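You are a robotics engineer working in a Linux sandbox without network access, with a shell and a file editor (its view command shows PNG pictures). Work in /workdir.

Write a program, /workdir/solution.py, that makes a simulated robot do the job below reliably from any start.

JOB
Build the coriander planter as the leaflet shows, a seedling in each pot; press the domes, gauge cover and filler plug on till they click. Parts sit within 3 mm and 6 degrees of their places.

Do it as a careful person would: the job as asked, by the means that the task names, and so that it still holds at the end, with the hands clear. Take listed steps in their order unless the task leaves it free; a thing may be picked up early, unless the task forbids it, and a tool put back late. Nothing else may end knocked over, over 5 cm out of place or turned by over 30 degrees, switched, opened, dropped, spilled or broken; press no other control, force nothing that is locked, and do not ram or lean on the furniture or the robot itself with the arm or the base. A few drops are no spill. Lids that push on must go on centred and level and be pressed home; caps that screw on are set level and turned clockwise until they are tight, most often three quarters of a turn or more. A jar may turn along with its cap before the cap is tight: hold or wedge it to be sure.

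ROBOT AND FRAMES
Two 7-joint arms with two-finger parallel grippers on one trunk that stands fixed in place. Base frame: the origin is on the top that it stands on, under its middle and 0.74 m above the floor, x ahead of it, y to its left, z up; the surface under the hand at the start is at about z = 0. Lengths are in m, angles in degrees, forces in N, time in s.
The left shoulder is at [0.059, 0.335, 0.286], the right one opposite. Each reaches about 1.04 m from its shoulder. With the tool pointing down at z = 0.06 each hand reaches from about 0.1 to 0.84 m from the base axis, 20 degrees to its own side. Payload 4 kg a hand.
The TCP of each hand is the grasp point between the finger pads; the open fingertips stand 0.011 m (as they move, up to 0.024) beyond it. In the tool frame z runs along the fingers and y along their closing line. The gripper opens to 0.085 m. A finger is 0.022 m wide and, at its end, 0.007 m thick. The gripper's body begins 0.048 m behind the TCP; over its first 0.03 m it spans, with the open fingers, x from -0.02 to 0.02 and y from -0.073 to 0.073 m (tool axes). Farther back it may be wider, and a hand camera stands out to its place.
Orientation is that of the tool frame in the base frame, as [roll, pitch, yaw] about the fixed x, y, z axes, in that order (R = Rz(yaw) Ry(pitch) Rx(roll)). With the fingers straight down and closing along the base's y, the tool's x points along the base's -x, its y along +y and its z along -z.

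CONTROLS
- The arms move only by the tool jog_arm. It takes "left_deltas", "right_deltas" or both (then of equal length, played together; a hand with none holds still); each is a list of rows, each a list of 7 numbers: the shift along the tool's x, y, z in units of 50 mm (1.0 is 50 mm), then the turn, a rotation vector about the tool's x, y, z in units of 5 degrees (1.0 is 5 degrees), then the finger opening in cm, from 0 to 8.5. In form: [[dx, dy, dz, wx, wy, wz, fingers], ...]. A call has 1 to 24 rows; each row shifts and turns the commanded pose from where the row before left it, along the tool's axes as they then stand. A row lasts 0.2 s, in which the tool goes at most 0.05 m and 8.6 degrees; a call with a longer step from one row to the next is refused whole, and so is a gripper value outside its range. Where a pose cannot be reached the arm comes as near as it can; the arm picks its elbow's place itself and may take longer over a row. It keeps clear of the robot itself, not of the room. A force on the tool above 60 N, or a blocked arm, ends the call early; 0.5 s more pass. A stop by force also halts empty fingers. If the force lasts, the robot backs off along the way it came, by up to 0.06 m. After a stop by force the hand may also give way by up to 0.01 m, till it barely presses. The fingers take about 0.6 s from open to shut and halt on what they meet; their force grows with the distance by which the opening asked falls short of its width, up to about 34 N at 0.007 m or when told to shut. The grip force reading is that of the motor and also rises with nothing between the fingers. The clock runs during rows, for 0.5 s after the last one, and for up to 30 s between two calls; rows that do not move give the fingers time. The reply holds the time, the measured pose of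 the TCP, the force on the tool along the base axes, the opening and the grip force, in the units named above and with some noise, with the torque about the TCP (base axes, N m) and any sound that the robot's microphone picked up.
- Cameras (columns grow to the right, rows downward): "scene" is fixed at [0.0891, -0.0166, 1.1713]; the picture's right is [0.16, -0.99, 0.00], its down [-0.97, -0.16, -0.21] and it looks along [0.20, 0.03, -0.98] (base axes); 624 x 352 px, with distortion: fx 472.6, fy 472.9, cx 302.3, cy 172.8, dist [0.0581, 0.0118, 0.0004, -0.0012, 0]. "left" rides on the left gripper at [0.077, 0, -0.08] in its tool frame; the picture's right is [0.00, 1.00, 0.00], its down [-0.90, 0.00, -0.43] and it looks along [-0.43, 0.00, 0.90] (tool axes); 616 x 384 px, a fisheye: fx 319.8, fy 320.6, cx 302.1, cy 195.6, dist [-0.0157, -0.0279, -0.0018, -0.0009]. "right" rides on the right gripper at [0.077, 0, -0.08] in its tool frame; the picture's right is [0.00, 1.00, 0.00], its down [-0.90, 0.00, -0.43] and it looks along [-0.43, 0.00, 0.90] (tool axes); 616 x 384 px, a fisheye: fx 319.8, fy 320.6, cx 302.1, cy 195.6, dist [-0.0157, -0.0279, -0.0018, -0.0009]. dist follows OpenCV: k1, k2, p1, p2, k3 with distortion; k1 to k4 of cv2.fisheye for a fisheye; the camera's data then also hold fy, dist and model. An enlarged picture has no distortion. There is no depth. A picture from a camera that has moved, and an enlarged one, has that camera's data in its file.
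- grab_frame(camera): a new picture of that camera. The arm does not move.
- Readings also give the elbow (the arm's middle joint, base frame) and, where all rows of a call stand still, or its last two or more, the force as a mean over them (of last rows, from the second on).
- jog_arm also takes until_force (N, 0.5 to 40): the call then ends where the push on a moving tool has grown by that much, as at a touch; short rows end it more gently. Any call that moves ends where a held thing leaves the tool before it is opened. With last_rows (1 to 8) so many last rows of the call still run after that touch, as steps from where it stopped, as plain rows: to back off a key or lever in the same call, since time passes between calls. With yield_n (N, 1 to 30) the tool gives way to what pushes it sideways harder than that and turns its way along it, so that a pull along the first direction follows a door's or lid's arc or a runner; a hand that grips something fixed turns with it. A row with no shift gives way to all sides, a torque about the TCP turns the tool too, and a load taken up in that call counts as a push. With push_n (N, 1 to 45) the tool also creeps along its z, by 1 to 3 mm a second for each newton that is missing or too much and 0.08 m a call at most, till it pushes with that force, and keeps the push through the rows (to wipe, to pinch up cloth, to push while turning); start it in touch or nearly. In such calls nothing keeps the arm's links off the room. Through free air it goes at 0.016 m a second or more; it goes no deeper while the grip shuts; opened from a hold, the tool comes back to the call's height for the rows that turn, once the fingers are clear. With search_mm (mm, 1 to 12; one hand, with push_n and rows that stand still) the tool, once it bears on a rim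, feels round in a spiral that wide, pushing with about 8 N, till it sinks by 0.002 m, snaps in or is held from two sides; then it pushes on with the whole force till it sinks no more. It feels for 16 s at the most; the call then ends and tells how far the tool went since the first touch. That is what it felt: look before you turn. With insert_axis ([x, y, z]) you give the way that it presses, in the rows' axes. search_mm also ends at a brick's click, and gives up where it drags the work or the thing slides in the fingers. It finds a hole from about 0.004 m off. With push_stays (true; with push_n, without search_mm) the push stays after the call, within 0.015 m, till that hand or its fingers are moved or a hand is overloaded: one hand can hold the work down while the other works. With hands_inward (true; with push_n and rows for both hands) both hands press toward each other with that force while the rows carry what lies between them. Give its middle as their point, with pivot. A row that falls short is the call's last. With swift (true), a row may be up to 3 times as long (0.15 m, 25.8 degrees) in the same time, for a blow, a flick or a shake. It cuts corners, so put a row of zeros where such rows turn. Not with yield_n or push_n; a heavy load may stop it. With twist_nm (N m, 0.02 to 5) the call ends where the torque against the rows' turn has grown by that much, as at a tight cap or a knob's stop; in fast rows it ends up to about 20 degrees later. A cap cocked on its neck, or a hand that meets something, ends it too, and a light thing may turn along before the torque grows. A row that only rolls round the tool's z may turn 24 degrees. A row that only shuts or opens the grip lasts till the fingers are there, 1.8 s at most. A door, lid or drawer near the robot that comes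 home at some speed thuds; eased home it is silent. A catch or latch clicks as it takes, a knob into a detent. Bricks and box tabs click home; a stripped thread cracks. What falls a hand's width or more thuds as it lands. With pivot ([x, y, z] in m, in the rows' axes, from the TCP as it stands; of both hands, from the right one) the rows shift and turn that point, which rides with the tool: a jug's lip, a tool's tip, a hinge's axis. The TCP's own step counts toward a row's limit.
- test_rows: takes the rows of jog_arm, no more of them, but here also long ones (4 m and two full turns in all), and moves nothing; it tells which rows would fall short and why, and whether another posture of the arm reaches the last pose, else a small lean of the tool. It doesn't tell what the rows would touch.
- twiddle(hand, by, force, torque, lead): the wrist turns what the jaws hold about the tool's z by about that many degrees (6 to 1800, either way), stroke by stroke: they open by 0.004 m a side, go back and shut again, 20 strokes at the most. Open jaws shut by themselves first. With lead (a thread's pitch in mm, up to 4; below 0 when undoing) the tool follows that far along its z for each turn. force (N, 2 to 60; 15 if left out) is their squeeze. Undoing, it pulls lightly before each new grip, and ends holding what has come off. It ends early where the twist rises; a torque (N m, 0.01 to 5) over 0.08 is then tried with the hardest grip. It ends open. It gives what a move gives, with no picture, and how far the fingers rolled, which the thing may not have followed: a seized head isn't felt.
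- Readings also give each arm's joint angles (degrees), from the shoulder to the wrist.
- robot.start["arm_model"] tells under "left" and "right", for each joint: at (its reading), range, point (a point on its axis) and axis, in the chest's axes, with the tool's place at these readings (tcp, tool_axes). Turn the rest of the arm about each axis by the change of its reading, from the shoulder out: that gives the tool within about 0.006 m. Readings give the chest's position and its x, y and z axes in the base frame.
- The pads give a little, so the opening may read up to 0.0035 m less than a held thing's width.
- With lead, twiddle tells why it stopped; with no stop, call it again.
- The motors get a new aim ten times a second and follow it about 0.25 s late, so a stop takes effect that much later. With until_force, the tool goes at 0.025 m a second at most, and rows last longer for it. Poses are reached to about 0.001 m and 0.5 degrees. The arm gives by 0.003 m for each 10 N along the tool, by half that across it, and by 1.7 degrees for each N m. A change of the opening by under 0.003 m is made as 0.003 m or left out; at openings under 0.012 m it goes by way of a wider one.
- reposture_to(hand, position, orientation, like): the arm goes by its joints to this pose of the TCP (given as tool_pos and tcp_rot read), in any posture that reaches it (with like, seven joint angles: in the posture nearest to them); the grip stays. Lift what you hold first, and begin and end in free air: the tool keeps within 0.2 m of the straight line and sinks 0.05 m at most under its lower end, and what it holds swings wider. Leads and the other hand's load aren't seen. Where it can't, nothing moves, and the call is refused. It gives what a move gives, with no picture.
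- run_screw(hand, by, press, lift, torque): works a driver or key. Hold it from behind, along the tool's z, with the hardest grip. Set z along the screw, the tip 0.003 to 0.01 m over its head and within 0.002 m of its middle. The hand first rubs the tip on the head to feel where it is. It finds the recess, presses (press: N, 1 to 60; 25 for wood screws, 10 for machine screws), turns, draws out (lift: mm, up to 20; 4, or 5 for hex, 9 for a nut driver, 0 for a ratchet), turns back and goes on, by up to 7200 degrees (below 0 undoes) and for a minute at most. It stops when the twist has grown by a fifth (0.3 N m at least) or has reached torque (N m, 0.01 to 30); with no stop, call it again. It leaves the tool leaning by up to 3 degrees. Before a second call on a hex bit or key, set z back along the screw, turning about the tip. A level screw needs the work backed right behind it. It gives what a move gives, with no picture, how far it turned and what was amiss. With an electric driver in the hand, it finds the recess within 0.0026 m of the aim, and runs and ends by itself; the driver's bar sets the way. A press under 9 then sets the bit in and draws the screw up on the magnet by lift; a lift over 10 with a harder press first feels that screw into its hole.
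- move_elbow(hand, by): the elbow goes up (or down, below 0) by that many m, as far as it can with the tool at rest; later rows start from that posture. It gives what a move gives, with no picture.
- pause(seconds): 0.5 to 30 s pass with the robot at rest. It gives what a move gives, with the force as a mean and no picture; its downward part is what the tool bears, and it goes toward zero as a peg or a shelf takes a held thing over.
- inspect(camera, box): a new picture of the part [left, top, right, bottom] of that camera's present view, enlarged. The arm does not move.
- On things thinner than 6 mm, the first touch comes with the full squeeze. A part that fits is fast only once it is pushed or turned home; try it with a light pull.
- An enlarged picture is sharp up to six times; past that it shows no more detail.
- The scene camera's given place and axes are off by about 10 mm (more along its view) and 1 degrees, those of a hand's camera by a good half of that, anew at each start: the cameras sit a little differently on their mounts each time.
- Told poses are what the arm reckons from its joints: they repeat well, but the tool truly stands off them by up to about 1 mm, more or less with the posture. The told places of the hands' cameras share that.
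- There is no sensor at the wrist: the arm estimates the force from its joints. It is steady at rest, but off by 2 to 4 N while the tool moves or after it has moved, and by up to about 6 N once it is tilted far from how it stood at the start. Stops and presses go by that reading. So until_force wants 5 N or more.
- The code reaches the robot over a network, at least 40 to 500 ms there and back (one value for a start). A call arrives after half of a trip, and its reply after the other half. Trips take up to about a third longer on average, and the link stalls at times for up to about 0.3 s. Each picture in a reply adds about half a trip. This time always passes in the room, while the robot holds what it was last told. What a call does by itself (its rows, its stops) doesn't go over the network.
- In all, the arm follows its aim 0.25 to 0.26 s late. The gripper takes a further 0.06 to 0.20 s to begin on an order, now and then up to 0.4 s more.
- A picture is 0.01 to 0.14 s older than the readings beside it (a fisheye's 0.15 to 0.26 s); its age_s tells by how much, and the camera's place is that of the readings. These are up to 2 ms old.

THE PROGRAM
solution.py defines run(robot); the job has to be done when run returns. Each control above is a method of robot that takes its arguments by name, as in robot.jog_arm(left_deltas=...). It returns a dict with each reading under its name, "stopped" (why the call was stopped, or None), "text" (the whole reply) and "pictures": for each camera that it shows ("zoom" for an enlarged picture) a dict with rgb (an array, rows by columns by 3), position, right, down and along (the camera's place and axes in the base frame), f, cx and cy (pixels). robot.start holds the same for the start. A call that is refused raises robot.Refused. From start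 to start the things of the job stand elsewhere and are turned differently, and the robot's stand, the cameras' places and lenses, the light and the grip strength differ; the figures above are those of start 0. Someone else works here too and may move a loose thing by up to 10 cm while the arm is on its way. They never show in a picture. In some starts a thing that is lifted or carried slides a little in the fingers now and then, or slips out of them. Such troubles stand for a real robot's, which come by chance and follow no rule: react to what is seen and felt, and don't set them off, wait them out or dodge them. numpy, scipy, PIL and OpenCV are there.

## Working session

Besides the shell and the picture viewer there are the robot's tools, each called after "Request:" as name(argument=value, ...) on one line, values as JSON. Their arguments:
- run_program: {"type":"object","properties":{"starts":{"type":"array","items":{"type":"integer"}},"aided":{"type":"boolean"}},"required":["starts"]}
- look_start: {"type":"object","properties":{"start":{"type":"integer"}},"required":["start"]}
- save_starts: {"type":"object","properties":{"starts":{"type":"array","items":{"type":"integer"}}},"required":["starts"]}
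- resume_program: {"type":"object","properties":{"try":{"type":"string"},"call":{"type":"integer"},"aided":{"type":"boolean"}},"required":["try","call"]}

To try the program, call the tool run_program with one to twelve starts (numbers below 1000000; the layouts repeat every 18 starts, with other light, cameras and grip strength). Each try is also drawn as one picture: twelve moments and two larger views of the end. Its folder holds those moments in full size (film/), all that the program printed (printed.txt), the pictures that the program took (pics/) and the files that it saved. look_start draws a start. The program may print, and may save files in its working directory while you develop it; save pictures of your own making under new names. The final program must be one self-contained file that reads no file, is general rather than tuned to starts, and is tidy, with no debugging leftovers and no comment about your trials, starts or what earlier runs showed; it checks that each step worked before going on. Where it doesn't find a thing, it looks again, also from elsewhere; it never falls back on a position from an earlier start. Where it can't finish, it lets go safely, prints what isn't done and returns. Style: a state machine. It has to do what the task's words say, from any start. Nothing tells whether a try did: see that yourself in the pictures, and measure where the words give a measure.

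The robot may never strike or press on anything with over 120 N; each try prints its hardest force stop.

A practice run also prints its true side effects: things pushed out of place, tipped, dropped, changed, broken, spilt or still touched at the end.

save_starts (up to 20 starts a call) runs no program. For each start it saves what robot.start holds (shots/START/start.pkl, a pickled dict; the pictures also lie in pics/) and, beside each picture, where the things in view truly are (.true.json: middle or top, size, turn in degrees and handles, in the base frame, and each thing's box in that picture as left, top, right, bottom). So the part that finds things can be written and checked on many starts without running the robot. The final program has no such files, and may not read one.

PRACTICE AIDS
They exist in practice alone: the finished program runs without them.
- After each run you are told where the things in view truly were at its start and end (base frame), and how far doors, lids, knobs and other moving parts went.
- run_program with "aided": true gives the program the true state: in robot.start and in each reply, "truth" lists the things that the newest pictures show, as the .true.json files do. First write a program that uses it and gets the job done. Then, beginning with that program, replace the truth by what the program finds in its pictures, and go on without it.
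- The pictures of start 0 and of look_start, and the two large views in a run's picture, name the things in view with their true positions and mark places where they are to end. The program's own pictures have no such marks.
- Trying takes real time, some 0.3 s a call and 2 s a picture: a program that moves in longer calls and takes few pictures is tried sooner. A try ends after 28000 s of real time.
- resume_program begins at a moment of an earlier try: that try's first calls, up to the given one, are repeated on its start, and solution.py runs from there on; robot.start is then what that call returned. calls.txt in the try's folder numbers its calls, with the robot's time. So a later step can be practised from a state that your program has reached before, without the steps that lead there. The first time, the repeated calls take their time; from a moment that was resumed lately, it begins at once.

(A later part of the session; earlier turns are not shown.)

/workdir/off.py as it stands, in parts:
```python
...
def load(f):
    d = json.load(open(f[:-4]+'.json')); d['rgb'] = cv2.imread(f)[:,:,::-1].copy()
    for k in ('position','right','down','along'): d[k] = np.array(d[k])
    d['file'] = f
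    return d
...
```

```bash
cd /workdir && ls && cat src/a_geom.py src/b_kin.py
```

```text
cal1.py
cal5.pkl
explore1.py
kin0.py
lib0.py
m1.py
m2.py
m3.py
m4.py
mont.py
off.py
pics
room.py
runs
shots
solution.py
src
start0
tmp
"""Builds the coriander planter of the leaflet with two arms and their hand cameras."""
from dataclasses import dataclass, field

import cv2
import numpy as np
from scipy.optimize import least_squares
from scipy.spatial.transform import Rotation

HANDS = ("left", "right")
EX, EY, UP = np.eye(3)


# ---------------------------------------------------------------- geometry

def unit(v):
    v = np.asarray(v, float)
    return v / np.maximum(np.linalg.norm(v, axis=-1, keepdims=True), 1e-12)


def turn(axis, degrees):
    """Rotation matrices about one axis, for one angle or an array of them."""
    x, y, z = axis
    k = np.array([[0, -z, y], [z, 0, -x], [-y, x, 0]])
    a = np.radians(degrees)[..., None, None]
    return np.eye(3) + np.sin(a) * k + (1 - np.cos(a)) * (k @ k)


def from_rotvec(w):
    return Rotation.from_rotvec(w).as_matrix()


def to_rotvec(R):
    return Rotation.from_matrix(R).as_rotvec()


def angle_between(a, b):
    return float(np.degrees(np.arccos(np.clip(unit(a) @ unit(b), -1, 1))))


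def heading(degrees):
    a = np.radians(degrees)
    return np.stack([np.cos(a), np.sin(a), 0 * a], -1)


def frame_about(axis):
    """A rotation whose third column is the axis."""
    x = unit(np.cross(EY if abs(axis[1]) < 0.9 else EX, axis))
    return np.stack([x, np.cross(axis, x), axis], 1)


def tool_down(yaw):
    """Fingers straight down; the camera, which rides on the tool's +x, looks toward the heading."""
    return turn(UP, yaw) @ np.diag([-1.0, 1.0, -1.0])


@dataclass
class Pose:
    p: np.ndarray
    R: np.ndarray

    def __matmul__(self, other):
        return Pose(self.p + self.R @ other.p, self.R @ other.R)

    def inverse(self):
        return Pose(-self.R.T @ self.p, self.R.T)

    def apply(self, points):
        return np.asarray(points, float) @ self.R.T + self.p

    def local(self, points):
        return (np.asarray(points, float) - self.p) @ self.R

    def shifted(self, by):
        return Pose(self.p + by, self.R)

    def nudged(self, step):
        """Moved by a shift and a rotation vector, both in its own axes."""
        return self @ Pose(np.asarray(step[:3], float), from_rotvec(step[3:6]))

    @property
    def axis(self):
        return self.R[:, 2]


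def between(a, b, step, degrees):
    """Poses from a (left out) to b on a straight line, no farther apart than step and degrees."""
    w = to_rotvec(a.R.T @ b.R)
    n = int(max(1, np.ceil(np.linalg.norm(b.p - a.p) / step), np.ceil(np.degrees(np.linalg.norm(w)) / degrees)))
    return [Pose(a.p + (b.p - a.p) * i / n, a.R @ from_rotvec(w * i / n)) for i in range(1, n + 1)]


# ---------------------------------------------------------------- kinematics

def zyz(R):
    """Both sets of z-y-z angles of a stack of rotations, in degrees: shape (..., 2, 3)."""
    a = np.degrees(np.arctan2(R[..., 1, 2], R[..., 0, 2]))
    b = np.degrees(np.arccos(np.clip(R[..., 2, 2], -1, 1)))
    c = np.degrees(np.arctan2(R[..., 2, 1], -R[..., 2, 0]))
    return np.stack([np.stack([a, b, c], -1), np.stack([a + 180, -b, c + 180], -1)], -2)


class Chain:
    """One arm's joints, from the model that the robot tells."""

    def __init__(self, start, hand):
        model = start["arm_model"][hand]
        chest = Pose(np.array(start["chest position"]), np.array(start["chest axes"]).T)
        self.limits = np.array(model["range"])
        self.axes = unit(np.array(model["axis"]) @ chest.R.T)
        self.points = chest.apply(model["point"])
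        self.tool = chest @ Pose(np.array(model["tcp"]), Rotation.from_matrix(np.array(model["tool_axes"]).T).as_matrix())
        p, R, axes, points = self.forward(-np.array(model["at"]))
        self.tool, self.axes, self.points = Pose(p, R), axes, points
        self.signs = np.sign(axes[:, 1] + axes[:, 2])
        self.shoulder = np.array([*points[0, :2], points[1, 2]])
        self.upper, self.fore, self.hand = np.diff([points[1, 2], points[3, 2], points[5, 2], p[2]])

    def forward(self, q):
        """TCP, tool axes, joint axes and joint points for one posture or a stack of them."""
        q = np.asarray(q, float)
        R = np.broadcast_to(np.eye(3), q.shape[:-1] + (3, 3))
        t = np.zeros(q.shape[:-1] + (3,))
        axes, points = [], []
        for i, (axis, point) in enumerate(zip(self.axes, self.points)):
            axes.append(R @ axis)
            points.append(R @ point + t)
            R = R @ turn(axis, q[..., i])
            t = points[-1] - R @ point
        return R @ self.tool.p + t, R @ self.tool.R, np.stack(axes, -2), np.stack(points, -2)

    def pose(self, q):
        return Pose(*self.forward(q)[:2])

    def margin(self, q):
        """Degrees left to the nearest joint limit."""
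        return np.minimum(q - self.limits[:, 0], self.limits[:, 1] - q).min(-1)

    def settle(self, q, p, R, rounds=3):
        """The nearest postures that reach the poses, as the arm itself would take them, and how far they miss."""
        q = np.array(q, float)
        for _ in range(rounds):
            at, axes_at, axes, points = self.forward(q)
            D = R @ np.swapaxes(axes_at, -1, -2)
            w = 0.5 * np.stack([D[..., 2, 1] - D[..., 1, 2], D[..., 0, 2] - D[..., 2, 0], D[..., 1, 0] - D[..., 0, 1]], -1)
            miss = np.concatenate([p - at, w], -1)
            J = np.concatenate([np.cross(axes, at[..., None, :] - points), axes], -1)
            step = J @ np.linalg.solve(np.swapaxes(J, -1, -2) @ J + 1e-5 * np.eye(6), miss[..., None])
            q += np.clip(np.degrees(step[..., 0]), -25, 25)
        return q, np.linalg.norm(miss * [1, 1, 1, 0.2, 0.2, 0.2], axis=-1)

    def follow(self, q, poses):
        """Postures along a line of poses from one posture or a stack, and whether each follows it smoothly."""
        q = np.array(q, float)
        path, good = [], np.ones(q.shape[:-1], bool)
        for pose in poses:
            new, miss = self.settle(q, pose.p, pose.R)
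            good &= (miss < 0.001) & (np.abs(new - q).max(-1) < 22)
            path.append(new)
            q = new
        return np.stack(path, -2), good

    def postures(self, p, R, swivels=np.arange(-90, 91, 15.0)):
        """Rough postures for a stack of poses, shape (poses, choices, 7); NaN where out of reach."""
        line = p - self.hand * R[..., 2] - self.shoulder
        d = np.linalg.norm(line, axis=-1)[:, None, None]
        n = unit(line)[:, None]
        along = (self.upper ** 2 - self.fore ** 2 + d ** 2) / (2 * d)
        off = np.sqrt(np.maximum(self.upper ** 2 - along ** 2, 1e-9))
        up = unit(UP - n * n[..., 2:] + 1e-6)
        s = np.radians(swivels)[:, None]
        upper = unit(along * n + off * (np.cos(s) * up + np.sin(s) * np.cross(n, up)))
        fore = unit(line[:, None] - self.upper * upper)
        hinge = unit(np.cross(upper, fore))
        q = np.zeros((len(p), len(swivels), 2, 2, 7))
        q[..., :3] = zyz(np.stack([np.cross(hinge, upper), hinge, upper], -1))[:, :, :, None]
        q[..., 3] = np.degrees(np.arccos(np.clip((upper * fore).sum(-1), -1, 1)))[:, :, None, None]
        q[..., 4:] = zyz(np.stack([np.cross(hinge, fore), hinge, fore], -2) @ (R @ self.tool.R.T)[:, None])[:, :, None]
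        q = (q * self.signs + 180) % 360 - 180
        q[np.abs(along[:, 0, 0]) >= self.upper] = np.nan
        return q.reshape(len(p), -1, 7)
```

```bash
cd /workdir && cat off.py lib0.py mont.py cal1.py; cat explore1.py; ls runs runs/006_start5/pics | head -80
```

```text
import json, glob, cv2, numpy as np
from scipy.spatial.transform import Rotation as Rot
from scipy.optimize import least_squares
def load(f):
    d = json.load(open(f[:-4]+'.json')); d['rgb'] = cv2.imread(f)[:,:,::-1].copy()
    for k in ('position','right','down','along'): d[k] = np.array(d[k])
    d['file'] = f
    return d
def frame(p, c=None):
    R = np.stack([p['right'], p['down'], p['along']], 1); u,_,vt = np.linalg.svd(R); R = u@vt; t = p['position']
    if c is not None: t = t + R@c[:3]; R = R@Rot.from_rotvec(c[3:]).as_matrix()
    return R, t
def project(p, P, c=None):
    R, t = frame(p, c); Q = (np.atleast_2d(P)-t)@R
    if p.get('model') == 'fisheye':
        r = np.hypot(Q[:,0], Q[:,1]); th = np.arctan2(r, Q[:,2]); k = p['dist']
        d = th*(1+k[0]*th**2+k[1]*th**4+k[2]*th**6+k[3]*th**8)/np.maximum(r,1e-9)
    else: d = 1/Q[:,2]
    return np.stack([p['cx']+p['f']*Q[:,0]*d, p['cy']+p.get('fy',p['f'])*Q[:,1]*d], 1)
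def rays(p, uv, c=None):
    R, t = frame(p, c); uv = np.atleast_2d(uv).astype(float)
    x = (uv[:,0]-p['cx'])/p['f']; y = (uv[:,1]-p['cy'])/p.get('fy',p['f'])
    if p.get('model') == 'fisheye':
        rd = np.hypot(x,y); th = rd.copy(); k = p['dist']
        for _ in range(10): th = rd/(1+k[0]*th**2+k[1]*th**4+k[2]*th**6+k[3]*th**8)
        s = np.sin(th)/np.maximum(rd,1e-9); D = np.stack([x*s,y*s,np.cos(th)],1)
    else: D = np.stack([x,y,np.ones_like(x)],1); D /= np.linalg.norm(D,axis=1)[:,None]
    return t, D@R.T
def onz(p, uv, z, c=None):
    t, D = rays(p, uv, c); return t + D*((z-t[2])/D[:,2])[:,None]
def tri(obs, c=None):
    A = np.zeros((3,3)); b = np.zeros(3)
    for p, uv in obs:
        t, D = rays(p, uv, c); M = np.eye(3)-np.outer(D[0],D[0]); A += M; b += M@t
    return np.linalg.solve(A,b)

def edges(p, uv, n, w, pol=0, img=None):
    """strongest edge along normals"""
    img = p['rgb'].astype(np.float32) if img is None else img
    s = np.arange(-w-1, w+1.01, 0.5)
    t = np.stack([-n[:,1], n[:,0]], 1); V = 0
    for o in (-1.5, 0, 1.5):
        X = uv[:,None,:] + s[None,:,None]*n[:,None,:] + o*t[:,None,:]
        V = V + cv2.remap(img, X[...,0].astype(np.float32), X[...,1].astype(np.float32), cv2.INTER_LINEAR, borderMode=cv2.BORDER_REPLICATE)/3
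    G = (V[:,4:]-V[:,:-4])/2; s = s[2:-2]
    if G.ndim == 3: G = np.linalg.norm(G,axis=2) if np.all(pol==0) else G.sum(2)*np.reshape(pol,(-1,1))
    else: G = np.abs(G) if np.all(pol==0) else G*np.reshape(pol,(-1,1))
    i = np.clip(G.argmax(1), 1, len(s)-2); k = np.arange(len(i))
    a,b,c = G[k,i-1],G[k,i],G[k,i+1]
    d = np.clip(0.5*(a-c)/np.minimum(a-2*b+c,-1e-6),-1,1)
    H,W = img.shape[:2]
    ok = (uv[:,0]>w)&(uv[:,1]>w)&(uv[:,0]<W-w)&(uv[:,1]<H-w)
    return s[i]+0.5*d, b*ok
def fit(model, x0, ws=(15,8,4,2.5,2.5), thr=4, verbose=True):
    """model(x) -> list of (pic, calib, P, P2, pol): P2 is a little along the tangent"""
    x = np.array(x0, float)
    for w in ws:
        T = []
        for p,c,P,P2,pol in model(x):
            uv = project(p,P,c); t = project(p,P2,c)-uv; t /= np.linalg.norm(t,axis=1)[:,None]+1e-12
            n = np.stack([t[:,1],-t[:,0]],1)
            d,g = edges(p,uv,n,w,pol)
            T.append((uv+d[:,None]*n, n, g>thr))
        def res(x): return np.concatenate([((project(p,P,c)-q)*n).sum(1)[ok] for (p,c,P,_,_),(q,n,ok) in zip(model(x),T)])
        r = least_squares(res, x, loss='cauchy', f_scale=max(0.4,w/6), x_scale='jac', max_nfev=12); x = r.x
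        if verbose: print(w, len(r.fun), np.median(np.abs(r.fun)))
    return x
def circ(c, r, n=40, a0=0, a1=360):
    a = np.radians(np.linspace(a0,a1,n,endpoint=False)); e = lambda a: np.array(c)+r*np.stack([np.cos(a),np.sin(a),0*a],1)
    return e(a), e(a+0.01)
def seg(a,b,n=20):
    a,b = np.array(a,float),np.array(b,float); t = np.linspace(0.06,0.94,n)[:,None]
    return a+t*(b-a), a+(t+0.001)*(b-a)
def draw(p, c, P, im=None, col=(0,0,255), s=1):
    if im is None: im = cv2.resize(p['rgb'][:,:,::-1].copy(),None,fx=s,fy=s,interpolation=cv2.INTER_CUBIC)
    for u,v in (project(p,P,c)+0.5)*s-0.5:
        if abs(u)<5000 and abs(v)<5000: cv2.circle(im,(int(round(u*8)),int(round(v*8))),7,col,-1,cv2.LINE_AA,3)
    return im

def rect(p, c, o, ex, ey, xr, yr, s=8, grid=5):
    xs=np.arange(xr[0],xr[1],1/s); ys=np.arange(yr[1],yr[0],-1/s)
    X,Y=np.meshgrid(xs,ys); P=np.array(o)+(X.reshape(-1,1)*np.array(ex)+Y.reshape(-1,1)*np.array(ey))/1000
    uv=project(p,P,c).reshape(len(ys),len(xs),2).astype(np.float32)
    im=cv2.remap(p['rgb'][:,:,::-1].copy(),uv[...,0],uv[...,1],cv2.INTER_CUBIC); ov=im.copy()
    for x in range(int(np.ceil(xr[0]/grid))*grid,xr[1],grid):
        u=int(round((x-xr[0])*s)); cv2.line(ov,(u,0),(u,9999),(255,255,0),1)
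    for y in range(int(np.ceil(yr[0]/grid))*grid,yr[1],grid):
        v=int(round((yr[1]-y)*s)); cv2.line(ov,(0,v),(9999,v),(255,255,0),1)
    im=cv2.addWeighted(im,0.75,ov,0.25,0)
    for x in range(int(np.ceil(xr[0]/grid/2))*grid*2,xr[1],grid*2): cv2.putText(im,str(x),(int((x-xr[0])*s)-8,12),0,0.4,(0,0,255),1)
    for y in range(int(np.ceil(yr[0]/grid/2))*grid*2,yr[1],grid*2): cv2.putText(im,str(y),(0,int((yr[1]-y)*s)+4),0,0.4,(0,0,255),1)
    return im
def rectax(p,c,o,a,hr,r,s=8):
    a=np.array(a,float); a/=np.linalg.norm(a); e=np.cross(a,frame(p,c)[1]-o); e/=np.linalg.norm(e)
    return rect(p,c,o,e,a,(-r,r),hr,s)
import numpy as np, cv2, pickle
from scipy.spatial.transform import Rotation as Rot

def rpy(r): return Rot.from_euler('xyz', r, degrees=True).as_matrix()
def down(yaw=0.0):
    return Rot.from_euler('z', yaw, degrees=True).as_matrix() @ np.diag([-1.0, 1.0, -1.0])
def rx(a): return Rot.from_euler('x', a, degrees=True).as_matrix()
def ry(a): return Rot.from_euler('y', a, degrees=True).as_matrix()
def rz(a): return Rot.from_euler('z', a, degrees=True).as_matrix()

class Bot:
    def __init__(s, robot):
        s.r = robot; s.last = robot.start
        s.cmd = {h: s.pose(h) for h in ('left', 'right')}
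        s.open = {h: min(8.5, 100*robot.start[h+'_finger_gap']) for h in ('left', 'right')}
    def pose(s, h): return np.array(s.last[h+'_tool_pos']), rpy(s.last[h+'_tcp_rot'])
    def rows(s, p0, R0, p, R, g, step=0.045, turn=8.0):
        w = Rot.from_matrix(R0.T @ R).as_rotvec()
        n = int(max(1, np.ceil(np.linalg.norm(p-p0)/step), np.ceil(np.degrees(np.linalg.norm(w))/turn)))
        out = []
        for i in range(n):
            Ri = R0 @ Rot.from_rotvec(w*i/n).as_matrix()
            out.append([*(Ri.T @ (p-p0)/n/0.05), *(np.degrees(w)/n/5), g])
        return [[float(v) for v in r] for r in out]
    def go(s, h, p, R=None, g=None, step=0.045, turn=8.0, hold=0, **kw):
        p0, R0 = s.cmd[h]
        p = np.array(p, float); R = R0 if R is None else R
        if g is not None: s.open[h] = g
        rows = s.rows(p0, R0, p, R, s.open[h], step, turn) + [[0,0,0,0,0,0,s.open[h]]]*hold
        for i in range(0, len(rows), 24):
            s.last = s.r.jog_arm(**{h+'_deltas': rows[i:i+24]}, **kw)
            if s.last['stopped']: break
        s.cmd[h] = (p, R) if not s.last['stopped'] else s.pose(h)
        q, Q = s.pose(h)
        print(h, 'go', np.round(p,4), 'err', np.round((q-p)*1000,1), round(np.degrees(Rot.from_matrix(Q.T@R).magnitude()),2), s.last['stopped'], s.last[h+'_joint angles'], 'F', s.last[h+'_contact_force'], 'gap', s.last[h+'_finger_gap'], list(s.last.get('pictures',{})))
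        return s.last

CAM_P = np.array([0.077, 0, -0.08])
def proj(pic, P):
    P = np.atleast_2d(P) - pic['position']
    x, y, z = P@pic['right'], P@pic['down'], P@pic['along']
    r = np.hypot(x, y); th = np.arctan2(r, z); k = pic['dist']
    d = th*(1+k[0]*th**2+k[1]*th**4+k[2]*th**6+k[3]*th**8)/np.maximum(r,1e-9)
    return np.stack([pic['cx']+pic['f']*x*d, pic['cy']+pic['fy']*y*d], 1)
def campic(b, h):
    p, R = b.pose(h); c = R @ ry(-25.5)
    d = dict(b.r.start['pictures'][h]); d.update(position=p+R@CAM_P, right=c[:,1], down=-c[:,0], along=c[:,2])
    return d
def zoom(b, h, P, half=45):
    u, v = proj(campic(b, h), P)[0]
    u = np.clip(u, half, 616-half); v = np.clip(v, half, 384-half)
    return b.r.inspect(camera=h, box=[int(u-half), int(v-half), int(u+half), int(v+half)])['pictures']['zoom']
def aim(P, dist, yaw, pitch, roll=0, up=8):
    """tool pose whose camera sees P; pitch 0 = tool down"""
    R = rz(yaw) @ ry(-pitch) @ rx(roll) @ down()
    along = R @ ry(-25.5+up) @ np.array([0,0,1.0])
    return np.array(P) - dist*along - R@CAM_P, R
def torpy(R): return [float(v) for v in Rot.from_matrix(R).as_euler('xyz', degrees=True)]
def rep(b, h, p, R, like=None):
    kw = {} if like is None else dict(like=[float(v) for v in like])
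    t = b.last['time_s']
    try:
        b.last = b.r.reposture_to(hand=h, position=[float(v) for v in p], orientation=torpy(R), **kw)
    except b.r.Refused as e:
        print('refused', e); return False
    b.cmd[h] = (np.array(p), R)
    q, Q = b.pose(h)
    print(h, 'rep', np.round(p,4), 'err', np.round((q-p)*1000,1), round(np.degrees(Rot.from_matrix(Q.T@R).magnitude()),2), b.last['stopped'], b.last[h+'_joint angles'], 'dt', round(b.last['time_s']-t,1))
    return True
import sys, cv2, numpy as np
def mont(files, out, cols=3, size=520, rot=False):
    ims=[]
    for f in files:
        im=cv2.imread(f) if isinstance(f,str) else f
        if rot: im=im[::-1,::-1].copy()
        s=size/im.shape[1]
        im=cv2.resize(im,(size,int(im.shape[0]*s)),interpolation=cv2.INTER_AREA if s<1 else cv2.INTER_CUBIC)
        if isinstance(f,str): cv2.putText(im,f.split('/')[-1][:-4],(5,18),0,0.55,(0,0,255),2)
        ims.append(im)
    H=max(i.shape[0] for i in ims)
    ims=[np.pad(i,((0,H-i.shape[0]),(0,0),(0,0))) for i in ims]
    while len(ims)%cols: ims.append(np.zeros_like(ims[0]))
    cv2.imwrite(out,np.vstack([np.hstack(ims[i:i+cols]) for i in range(0,len(ims),cols)]))
if __name__=='__main__':
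    mont(sys.argv[4:], sys.argv[1], int(sys.argv[2]), abs(int(sys.argv[3])), int(sys.argv[3])<0)
from off import *
import pickle
from mont import mont
fs = sorted(glob.glob('runs/005_start5/pics/*zoom.png'))
L = [load(f) for f in fs[:9]]; Rr = [load(f) for f in fs[11:19]]
def deck(g, cam):
    z, w, u0, du, r = g; l = 0.17
    parts = [seg((-l,-w,z),(l,-w,z),30), seg((l,-w,z),(l,w,z),12), seg((l,w,z),(0.06,w,z),10), seg((-0.06,w,z),(-l,w,z),10), seg((-l,w,z),(-l,-w,z),12)]
    parts += [circ((u0+du*i,0,z), r, 24) for i in range(4)]
    P = np.vstack([a for a,b in parts]); P2 = np.vstack([b for a,b in parts])
    return P, P2
def mk(pics):
    vis = {}
    def model(x):
        out = []
        R = Rot.from_euler('z', x[8]).as_matrix(); t = np.array([x[6],x[7],0])
        P,P2 = deck(x[9:14], None)
        P, P2 = P@R.T+t, P2@R.T+t
        for i,p in enumerate(pics):
            if i not in vis:
                T = P2-P; n = np.stack([T[:,1],-T[:,0],0*T[:,0]],1); n[74:] *= -1
                vis[i] = ((p['position']-P)*n).sum(1) < 0
            out.append((p, x[:6], P[vis[i]], P2[vis[i]], 0))
        return out
    return model
res = {}
for nm, pics in (('left',L),('right',Rr)):
    m = mk(pics)
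    x = fit(m, [0,0,0,0,0,0,0.455,0.015,-np.pi/2,0.022,0.055,-0.126,0.066,0.0227], ws=(25,15,8,4,2.5,2.5))
    print(np.round(x[:3]*1000,2), np.round(np.degrees(x[3:6]),3), np.round(x[6:8],4), np.degrees(x[8]), np.round(x[9:],4))
    res[nm] = x[:6]
    mont([draw(p,c,P) for p,c,P,_,_ in m(x)], f'tmp/cal_{nm}.png', 3, 616)
pickle.dump(res, open('cal5.pkl','wb'))
def probe(b, h, p, R):
    p0, R0 = b.cmd[h]
    up = np.array(p) + [0,0,0.3]
    rows = b.rows(p0, R0, up, R, 6.0, 9, 400) + b.rows(up, R, np.array(p), R, 6.0, 9, 400)
    t = b.r.test_rows(**{h+'_deltas': rows})['text']
    return t
def run(robot):
    b = Bot(robot); ch = {h: Chain(robot.start, h) for h in HANDS}
    b.go('right', [0.25, -0.42, 0.55], down(), hold=1)
    b.go('left', [0.36, 0.15, 0.35], down(), hold=1)
    for yaw in (90, 0):
        for x in (0.16, 0.14, 0.12, 0.10, 0.08):
            print('post', yaw, x, probe(b, 'left', [x, 0, 0.03], down(yaw)))
    for y in (0.12, 0.10, 0.08): print('post side', y, probe(b, 'left', [0.02, y, 0.03], down(90)))
    for x in (0.22, 0.2, 0.18, 0.16, 0.14):
        print('other base', x, probe(b, 'left', [x, -0.33, 0.03], down(90)))
    for tilt in (20, 30, 45):
      for x in (0.20, 0.17, 0.15, 0.13):
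        print('own base', tilt, x, probe(b, 'left', [x, 0.33, 0.03], ry(tilt)@down(90)))
runs:
002_start1
003_start5
004_start5
005_start5
006_start5
007_start5

runs/006_start5/pics:
000_left.json
000_left.png
000_right.json
000_right.png
000_scene.json
000_scene.png
003_zoom.json
003_zoom.png
006_zoom.json
006_zoom.png
008_zoom.json
008_zoom.png
011_zoom.json
011_zoom.png
013_zoom.json
013_zoom.png
015_zoom.json
015_zoom.png
018_zoom.json
018_zoom.png
021_zoom.json
021_zoom.png
023_zoom.json
023_zoom.png
026_zoom.json
026_zoom.png
028_zoom.json
028_zoom.png
032_zoom.json
032_zoom.png
035_zoom.json
035_zoom.png
037_zoom.json
037_zoom.png
040_zoom.json
040_zoom.png
042_zoom.json
042_zoom.png
045_zoom.json
045_zoom.png
047_zoom.json
047_zoom.png
050_zoom.json
050_zoom.png
052_zoom.json
052_zoom.png
054_zoom.json
054_zoom.png
059_zoom.json
059_zoom.png
063_zoom.json
063_zoom.png
067_zoom.json
067_zoom.png
070_zoom.json
070_zoom.png
074_zoom.json
074_zoom.png
077_zoom.json
077_zoom.png
```

View /workdir/start0/pics/000_scene.png

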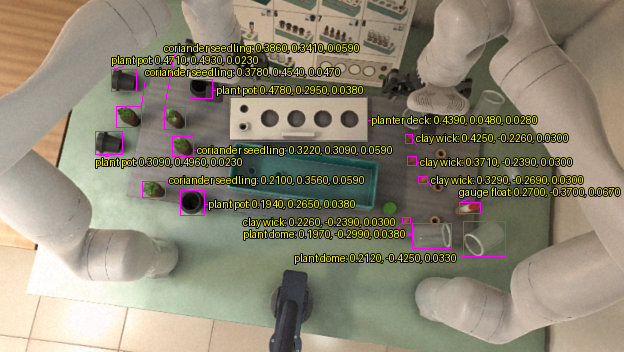

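```bash
cd /workdir && python3 mont.py tmp/m.png 4 400 $(ls runs/006_start5/pics/*zoom.png | head -20) && python3 - <<'E'
import json,glob
for s in range(18):
    t={}
    for f in glob.glob(f'shots/{s}/pics/*.true.json'):
        d=json.load(open(f))
        L=d if isinstance(d,list) else d.get('things',d)
        for o in L: t[o['name']]=o
    if s==0: print(list(t.values())[0])
    print(s, ' '.join(f"{k.replace('seedling','sd').replace(' ','')}({v['centre'][0]:.2f},{v['centre'][1]:.2f},{v.get('tilt',0):.0f})" for k,v in sorted(t.items())))
E
```

```text
{'name': 'planter deck', 'centre': [0.439, 0.048, 0.028], 'size': [0.34, 0.11, 0.032], 'yaw': 98.0, 'tilt': 0, 'foot_top_z': [0.012, 0.044], 'box': [84, 68, 353, 194]}
0 claywick(0.42,-0.23,0) coriandersd(0.39,0.34,0) gaugefloat(0.27,-0.37,0) plantdome(0.20,-0.30,90) plantpot(0.47,0.49,77) planterdeck(0.44,0.05,0)
1 claywick(0.37,-0.29,0) coriandersd(0.37,0.42,0) gaugefloat(0.27,-0.37,0) plantdome(0.31,-0.24,90) plantpot(0.44,0.30,0) planterdeck(0.42,0.06,0)
2 claywick(0.29,-0.37,0) coriandersd(0.39,0.38,0) gaugefloat(0.22,-0.42,0) plantdome(0.09,-0.47,91) plantpot(0.47,0.24,0) planterdeck(0.41,-0.04,0)
3 claywick(0.38,-0.12,0) coriandersd(0.59,0.40,84) gaugefloat(0.27,-0.37,0) plantdome(0.17,-0.03,77) plantpot(0.48,0.28,0) planterdeck(0.46,0.01,0)
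4 claywick(0.29,-0.28,0) coriandersd(0.51,0.22,0) gaugefloat(0.27,-0.47,0) plantdome(0.32,-0.34,0) plantpot(0.41,0.18,0) planterdeck(0.46,-0.09,0)
5 claywick(0.30,-0.34,0) coriandersd(0.48,0.22,0) gaugefloat(0.27,-0.37,0) plantdome(0.15,-0.33,91) plantpot(0.28,0.37,0) planterdeck(0.46,0.01,0)
6 claywick(0.23,-0.28,0) coriandersd(0.39,0.35,0) gaugefloat(0.27,-0.47,0) plantdome(0.30,-0.30,90) plantpot(0.49,0.15,0) planterdeck(0.46,-0.09,0)
7 claywick(0.50,-0.26,0) coriandersd(0.52,0.24,0) gaugefloat(0.27,-0.47,0) plantdome(0.32,-0.34,0) plantpot(0.42,0.24,0) planterdeck(0.42,-0.06,0)
8 claywick(0.15,-0.33,0) coriandersd(0.31,0.33,0) gaugefloat(0.22,-0.47,0) plantdome(0.22,-0.32,90) plantpot(0.47,0.18,0) planterdeck(0.41,-0.09,0)
9 claywick(0.54,-0.37,0) coriandersd(0.33,0.26,0) gaugefloat(0.27,-0.37,0) plantdome(0.11,0.01,90) plantpot(0.49,0.50,77) planterdeck(0.46,0.01,0)
10 claywick(0.15,-0.47,0) coriandersd(0.15,0.18,0) gaugefloat(0.22,-0.47,0) plantdome(0.01,-0.16,91) plantpot(0.44,0.20,0) planterdeck(0.40,-0.06,0)
11 claywick(0.23,-0.38,0) coriandersd(0.45,0.40,0) gaugefloat(0.27,-0.37,0) plantdome(0.66,-0.33,91) plantpot(0.52,0.43,0) planterdeck(0.47,0.04,0)
12 claywick(0.29,-0.34,0) coriandersd(0.60,0.33,84) gaugefloat(0.27,-0.37,0) plantdome(0.39,-0.24,90) plantpot(0.31,0.40,0) planterdeck(0.44,0.04,0)
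13 claywick(0.53,-0.43,0) coriandersd(0.18,0.30,0) gaugefloat(0.27,-0.52,0) plantdome(0.32,-0.40,90) plantpot(0.48,0.12,0) planterdeck(0.46,-0.14,0)
14 claywick(0.38,-0.38,0) coriandersd(0.34,0.23,0) gaugefloat(0.27,-0.37,0) plantdome(0.17,-0.23,107) plantpot(0.40,0.36,0) planterdeck(0.46,0.01,0)
15 claywick(0.45,-0.31,0) coriandersd(0.44,0.26,0) gaugefloat(0.27,-0.47,0) plantdome(0.32,-0.34,0) plantpot(0.30,0.39,77) planterdeck(0.46,-0.09,0)
16 claywick(0.45,-0.18,0) coriandersd(0.12,0.42,84) gaugefloat(0.27,-0.37,0) plantdome(0.07,-0.23,91) plantpot(0.39,0.36,0) planterdeck(0.46,0.01,0)
17 claywick(0.49,-0.40,0) coriandersd(0.23,0.37,0) gaugefloat(0.27,-0.37,0) plantdome(0.37,-0.24,90) plantpot(0.50,0.23,0) planterdeck(0.46,0.01,0)
```

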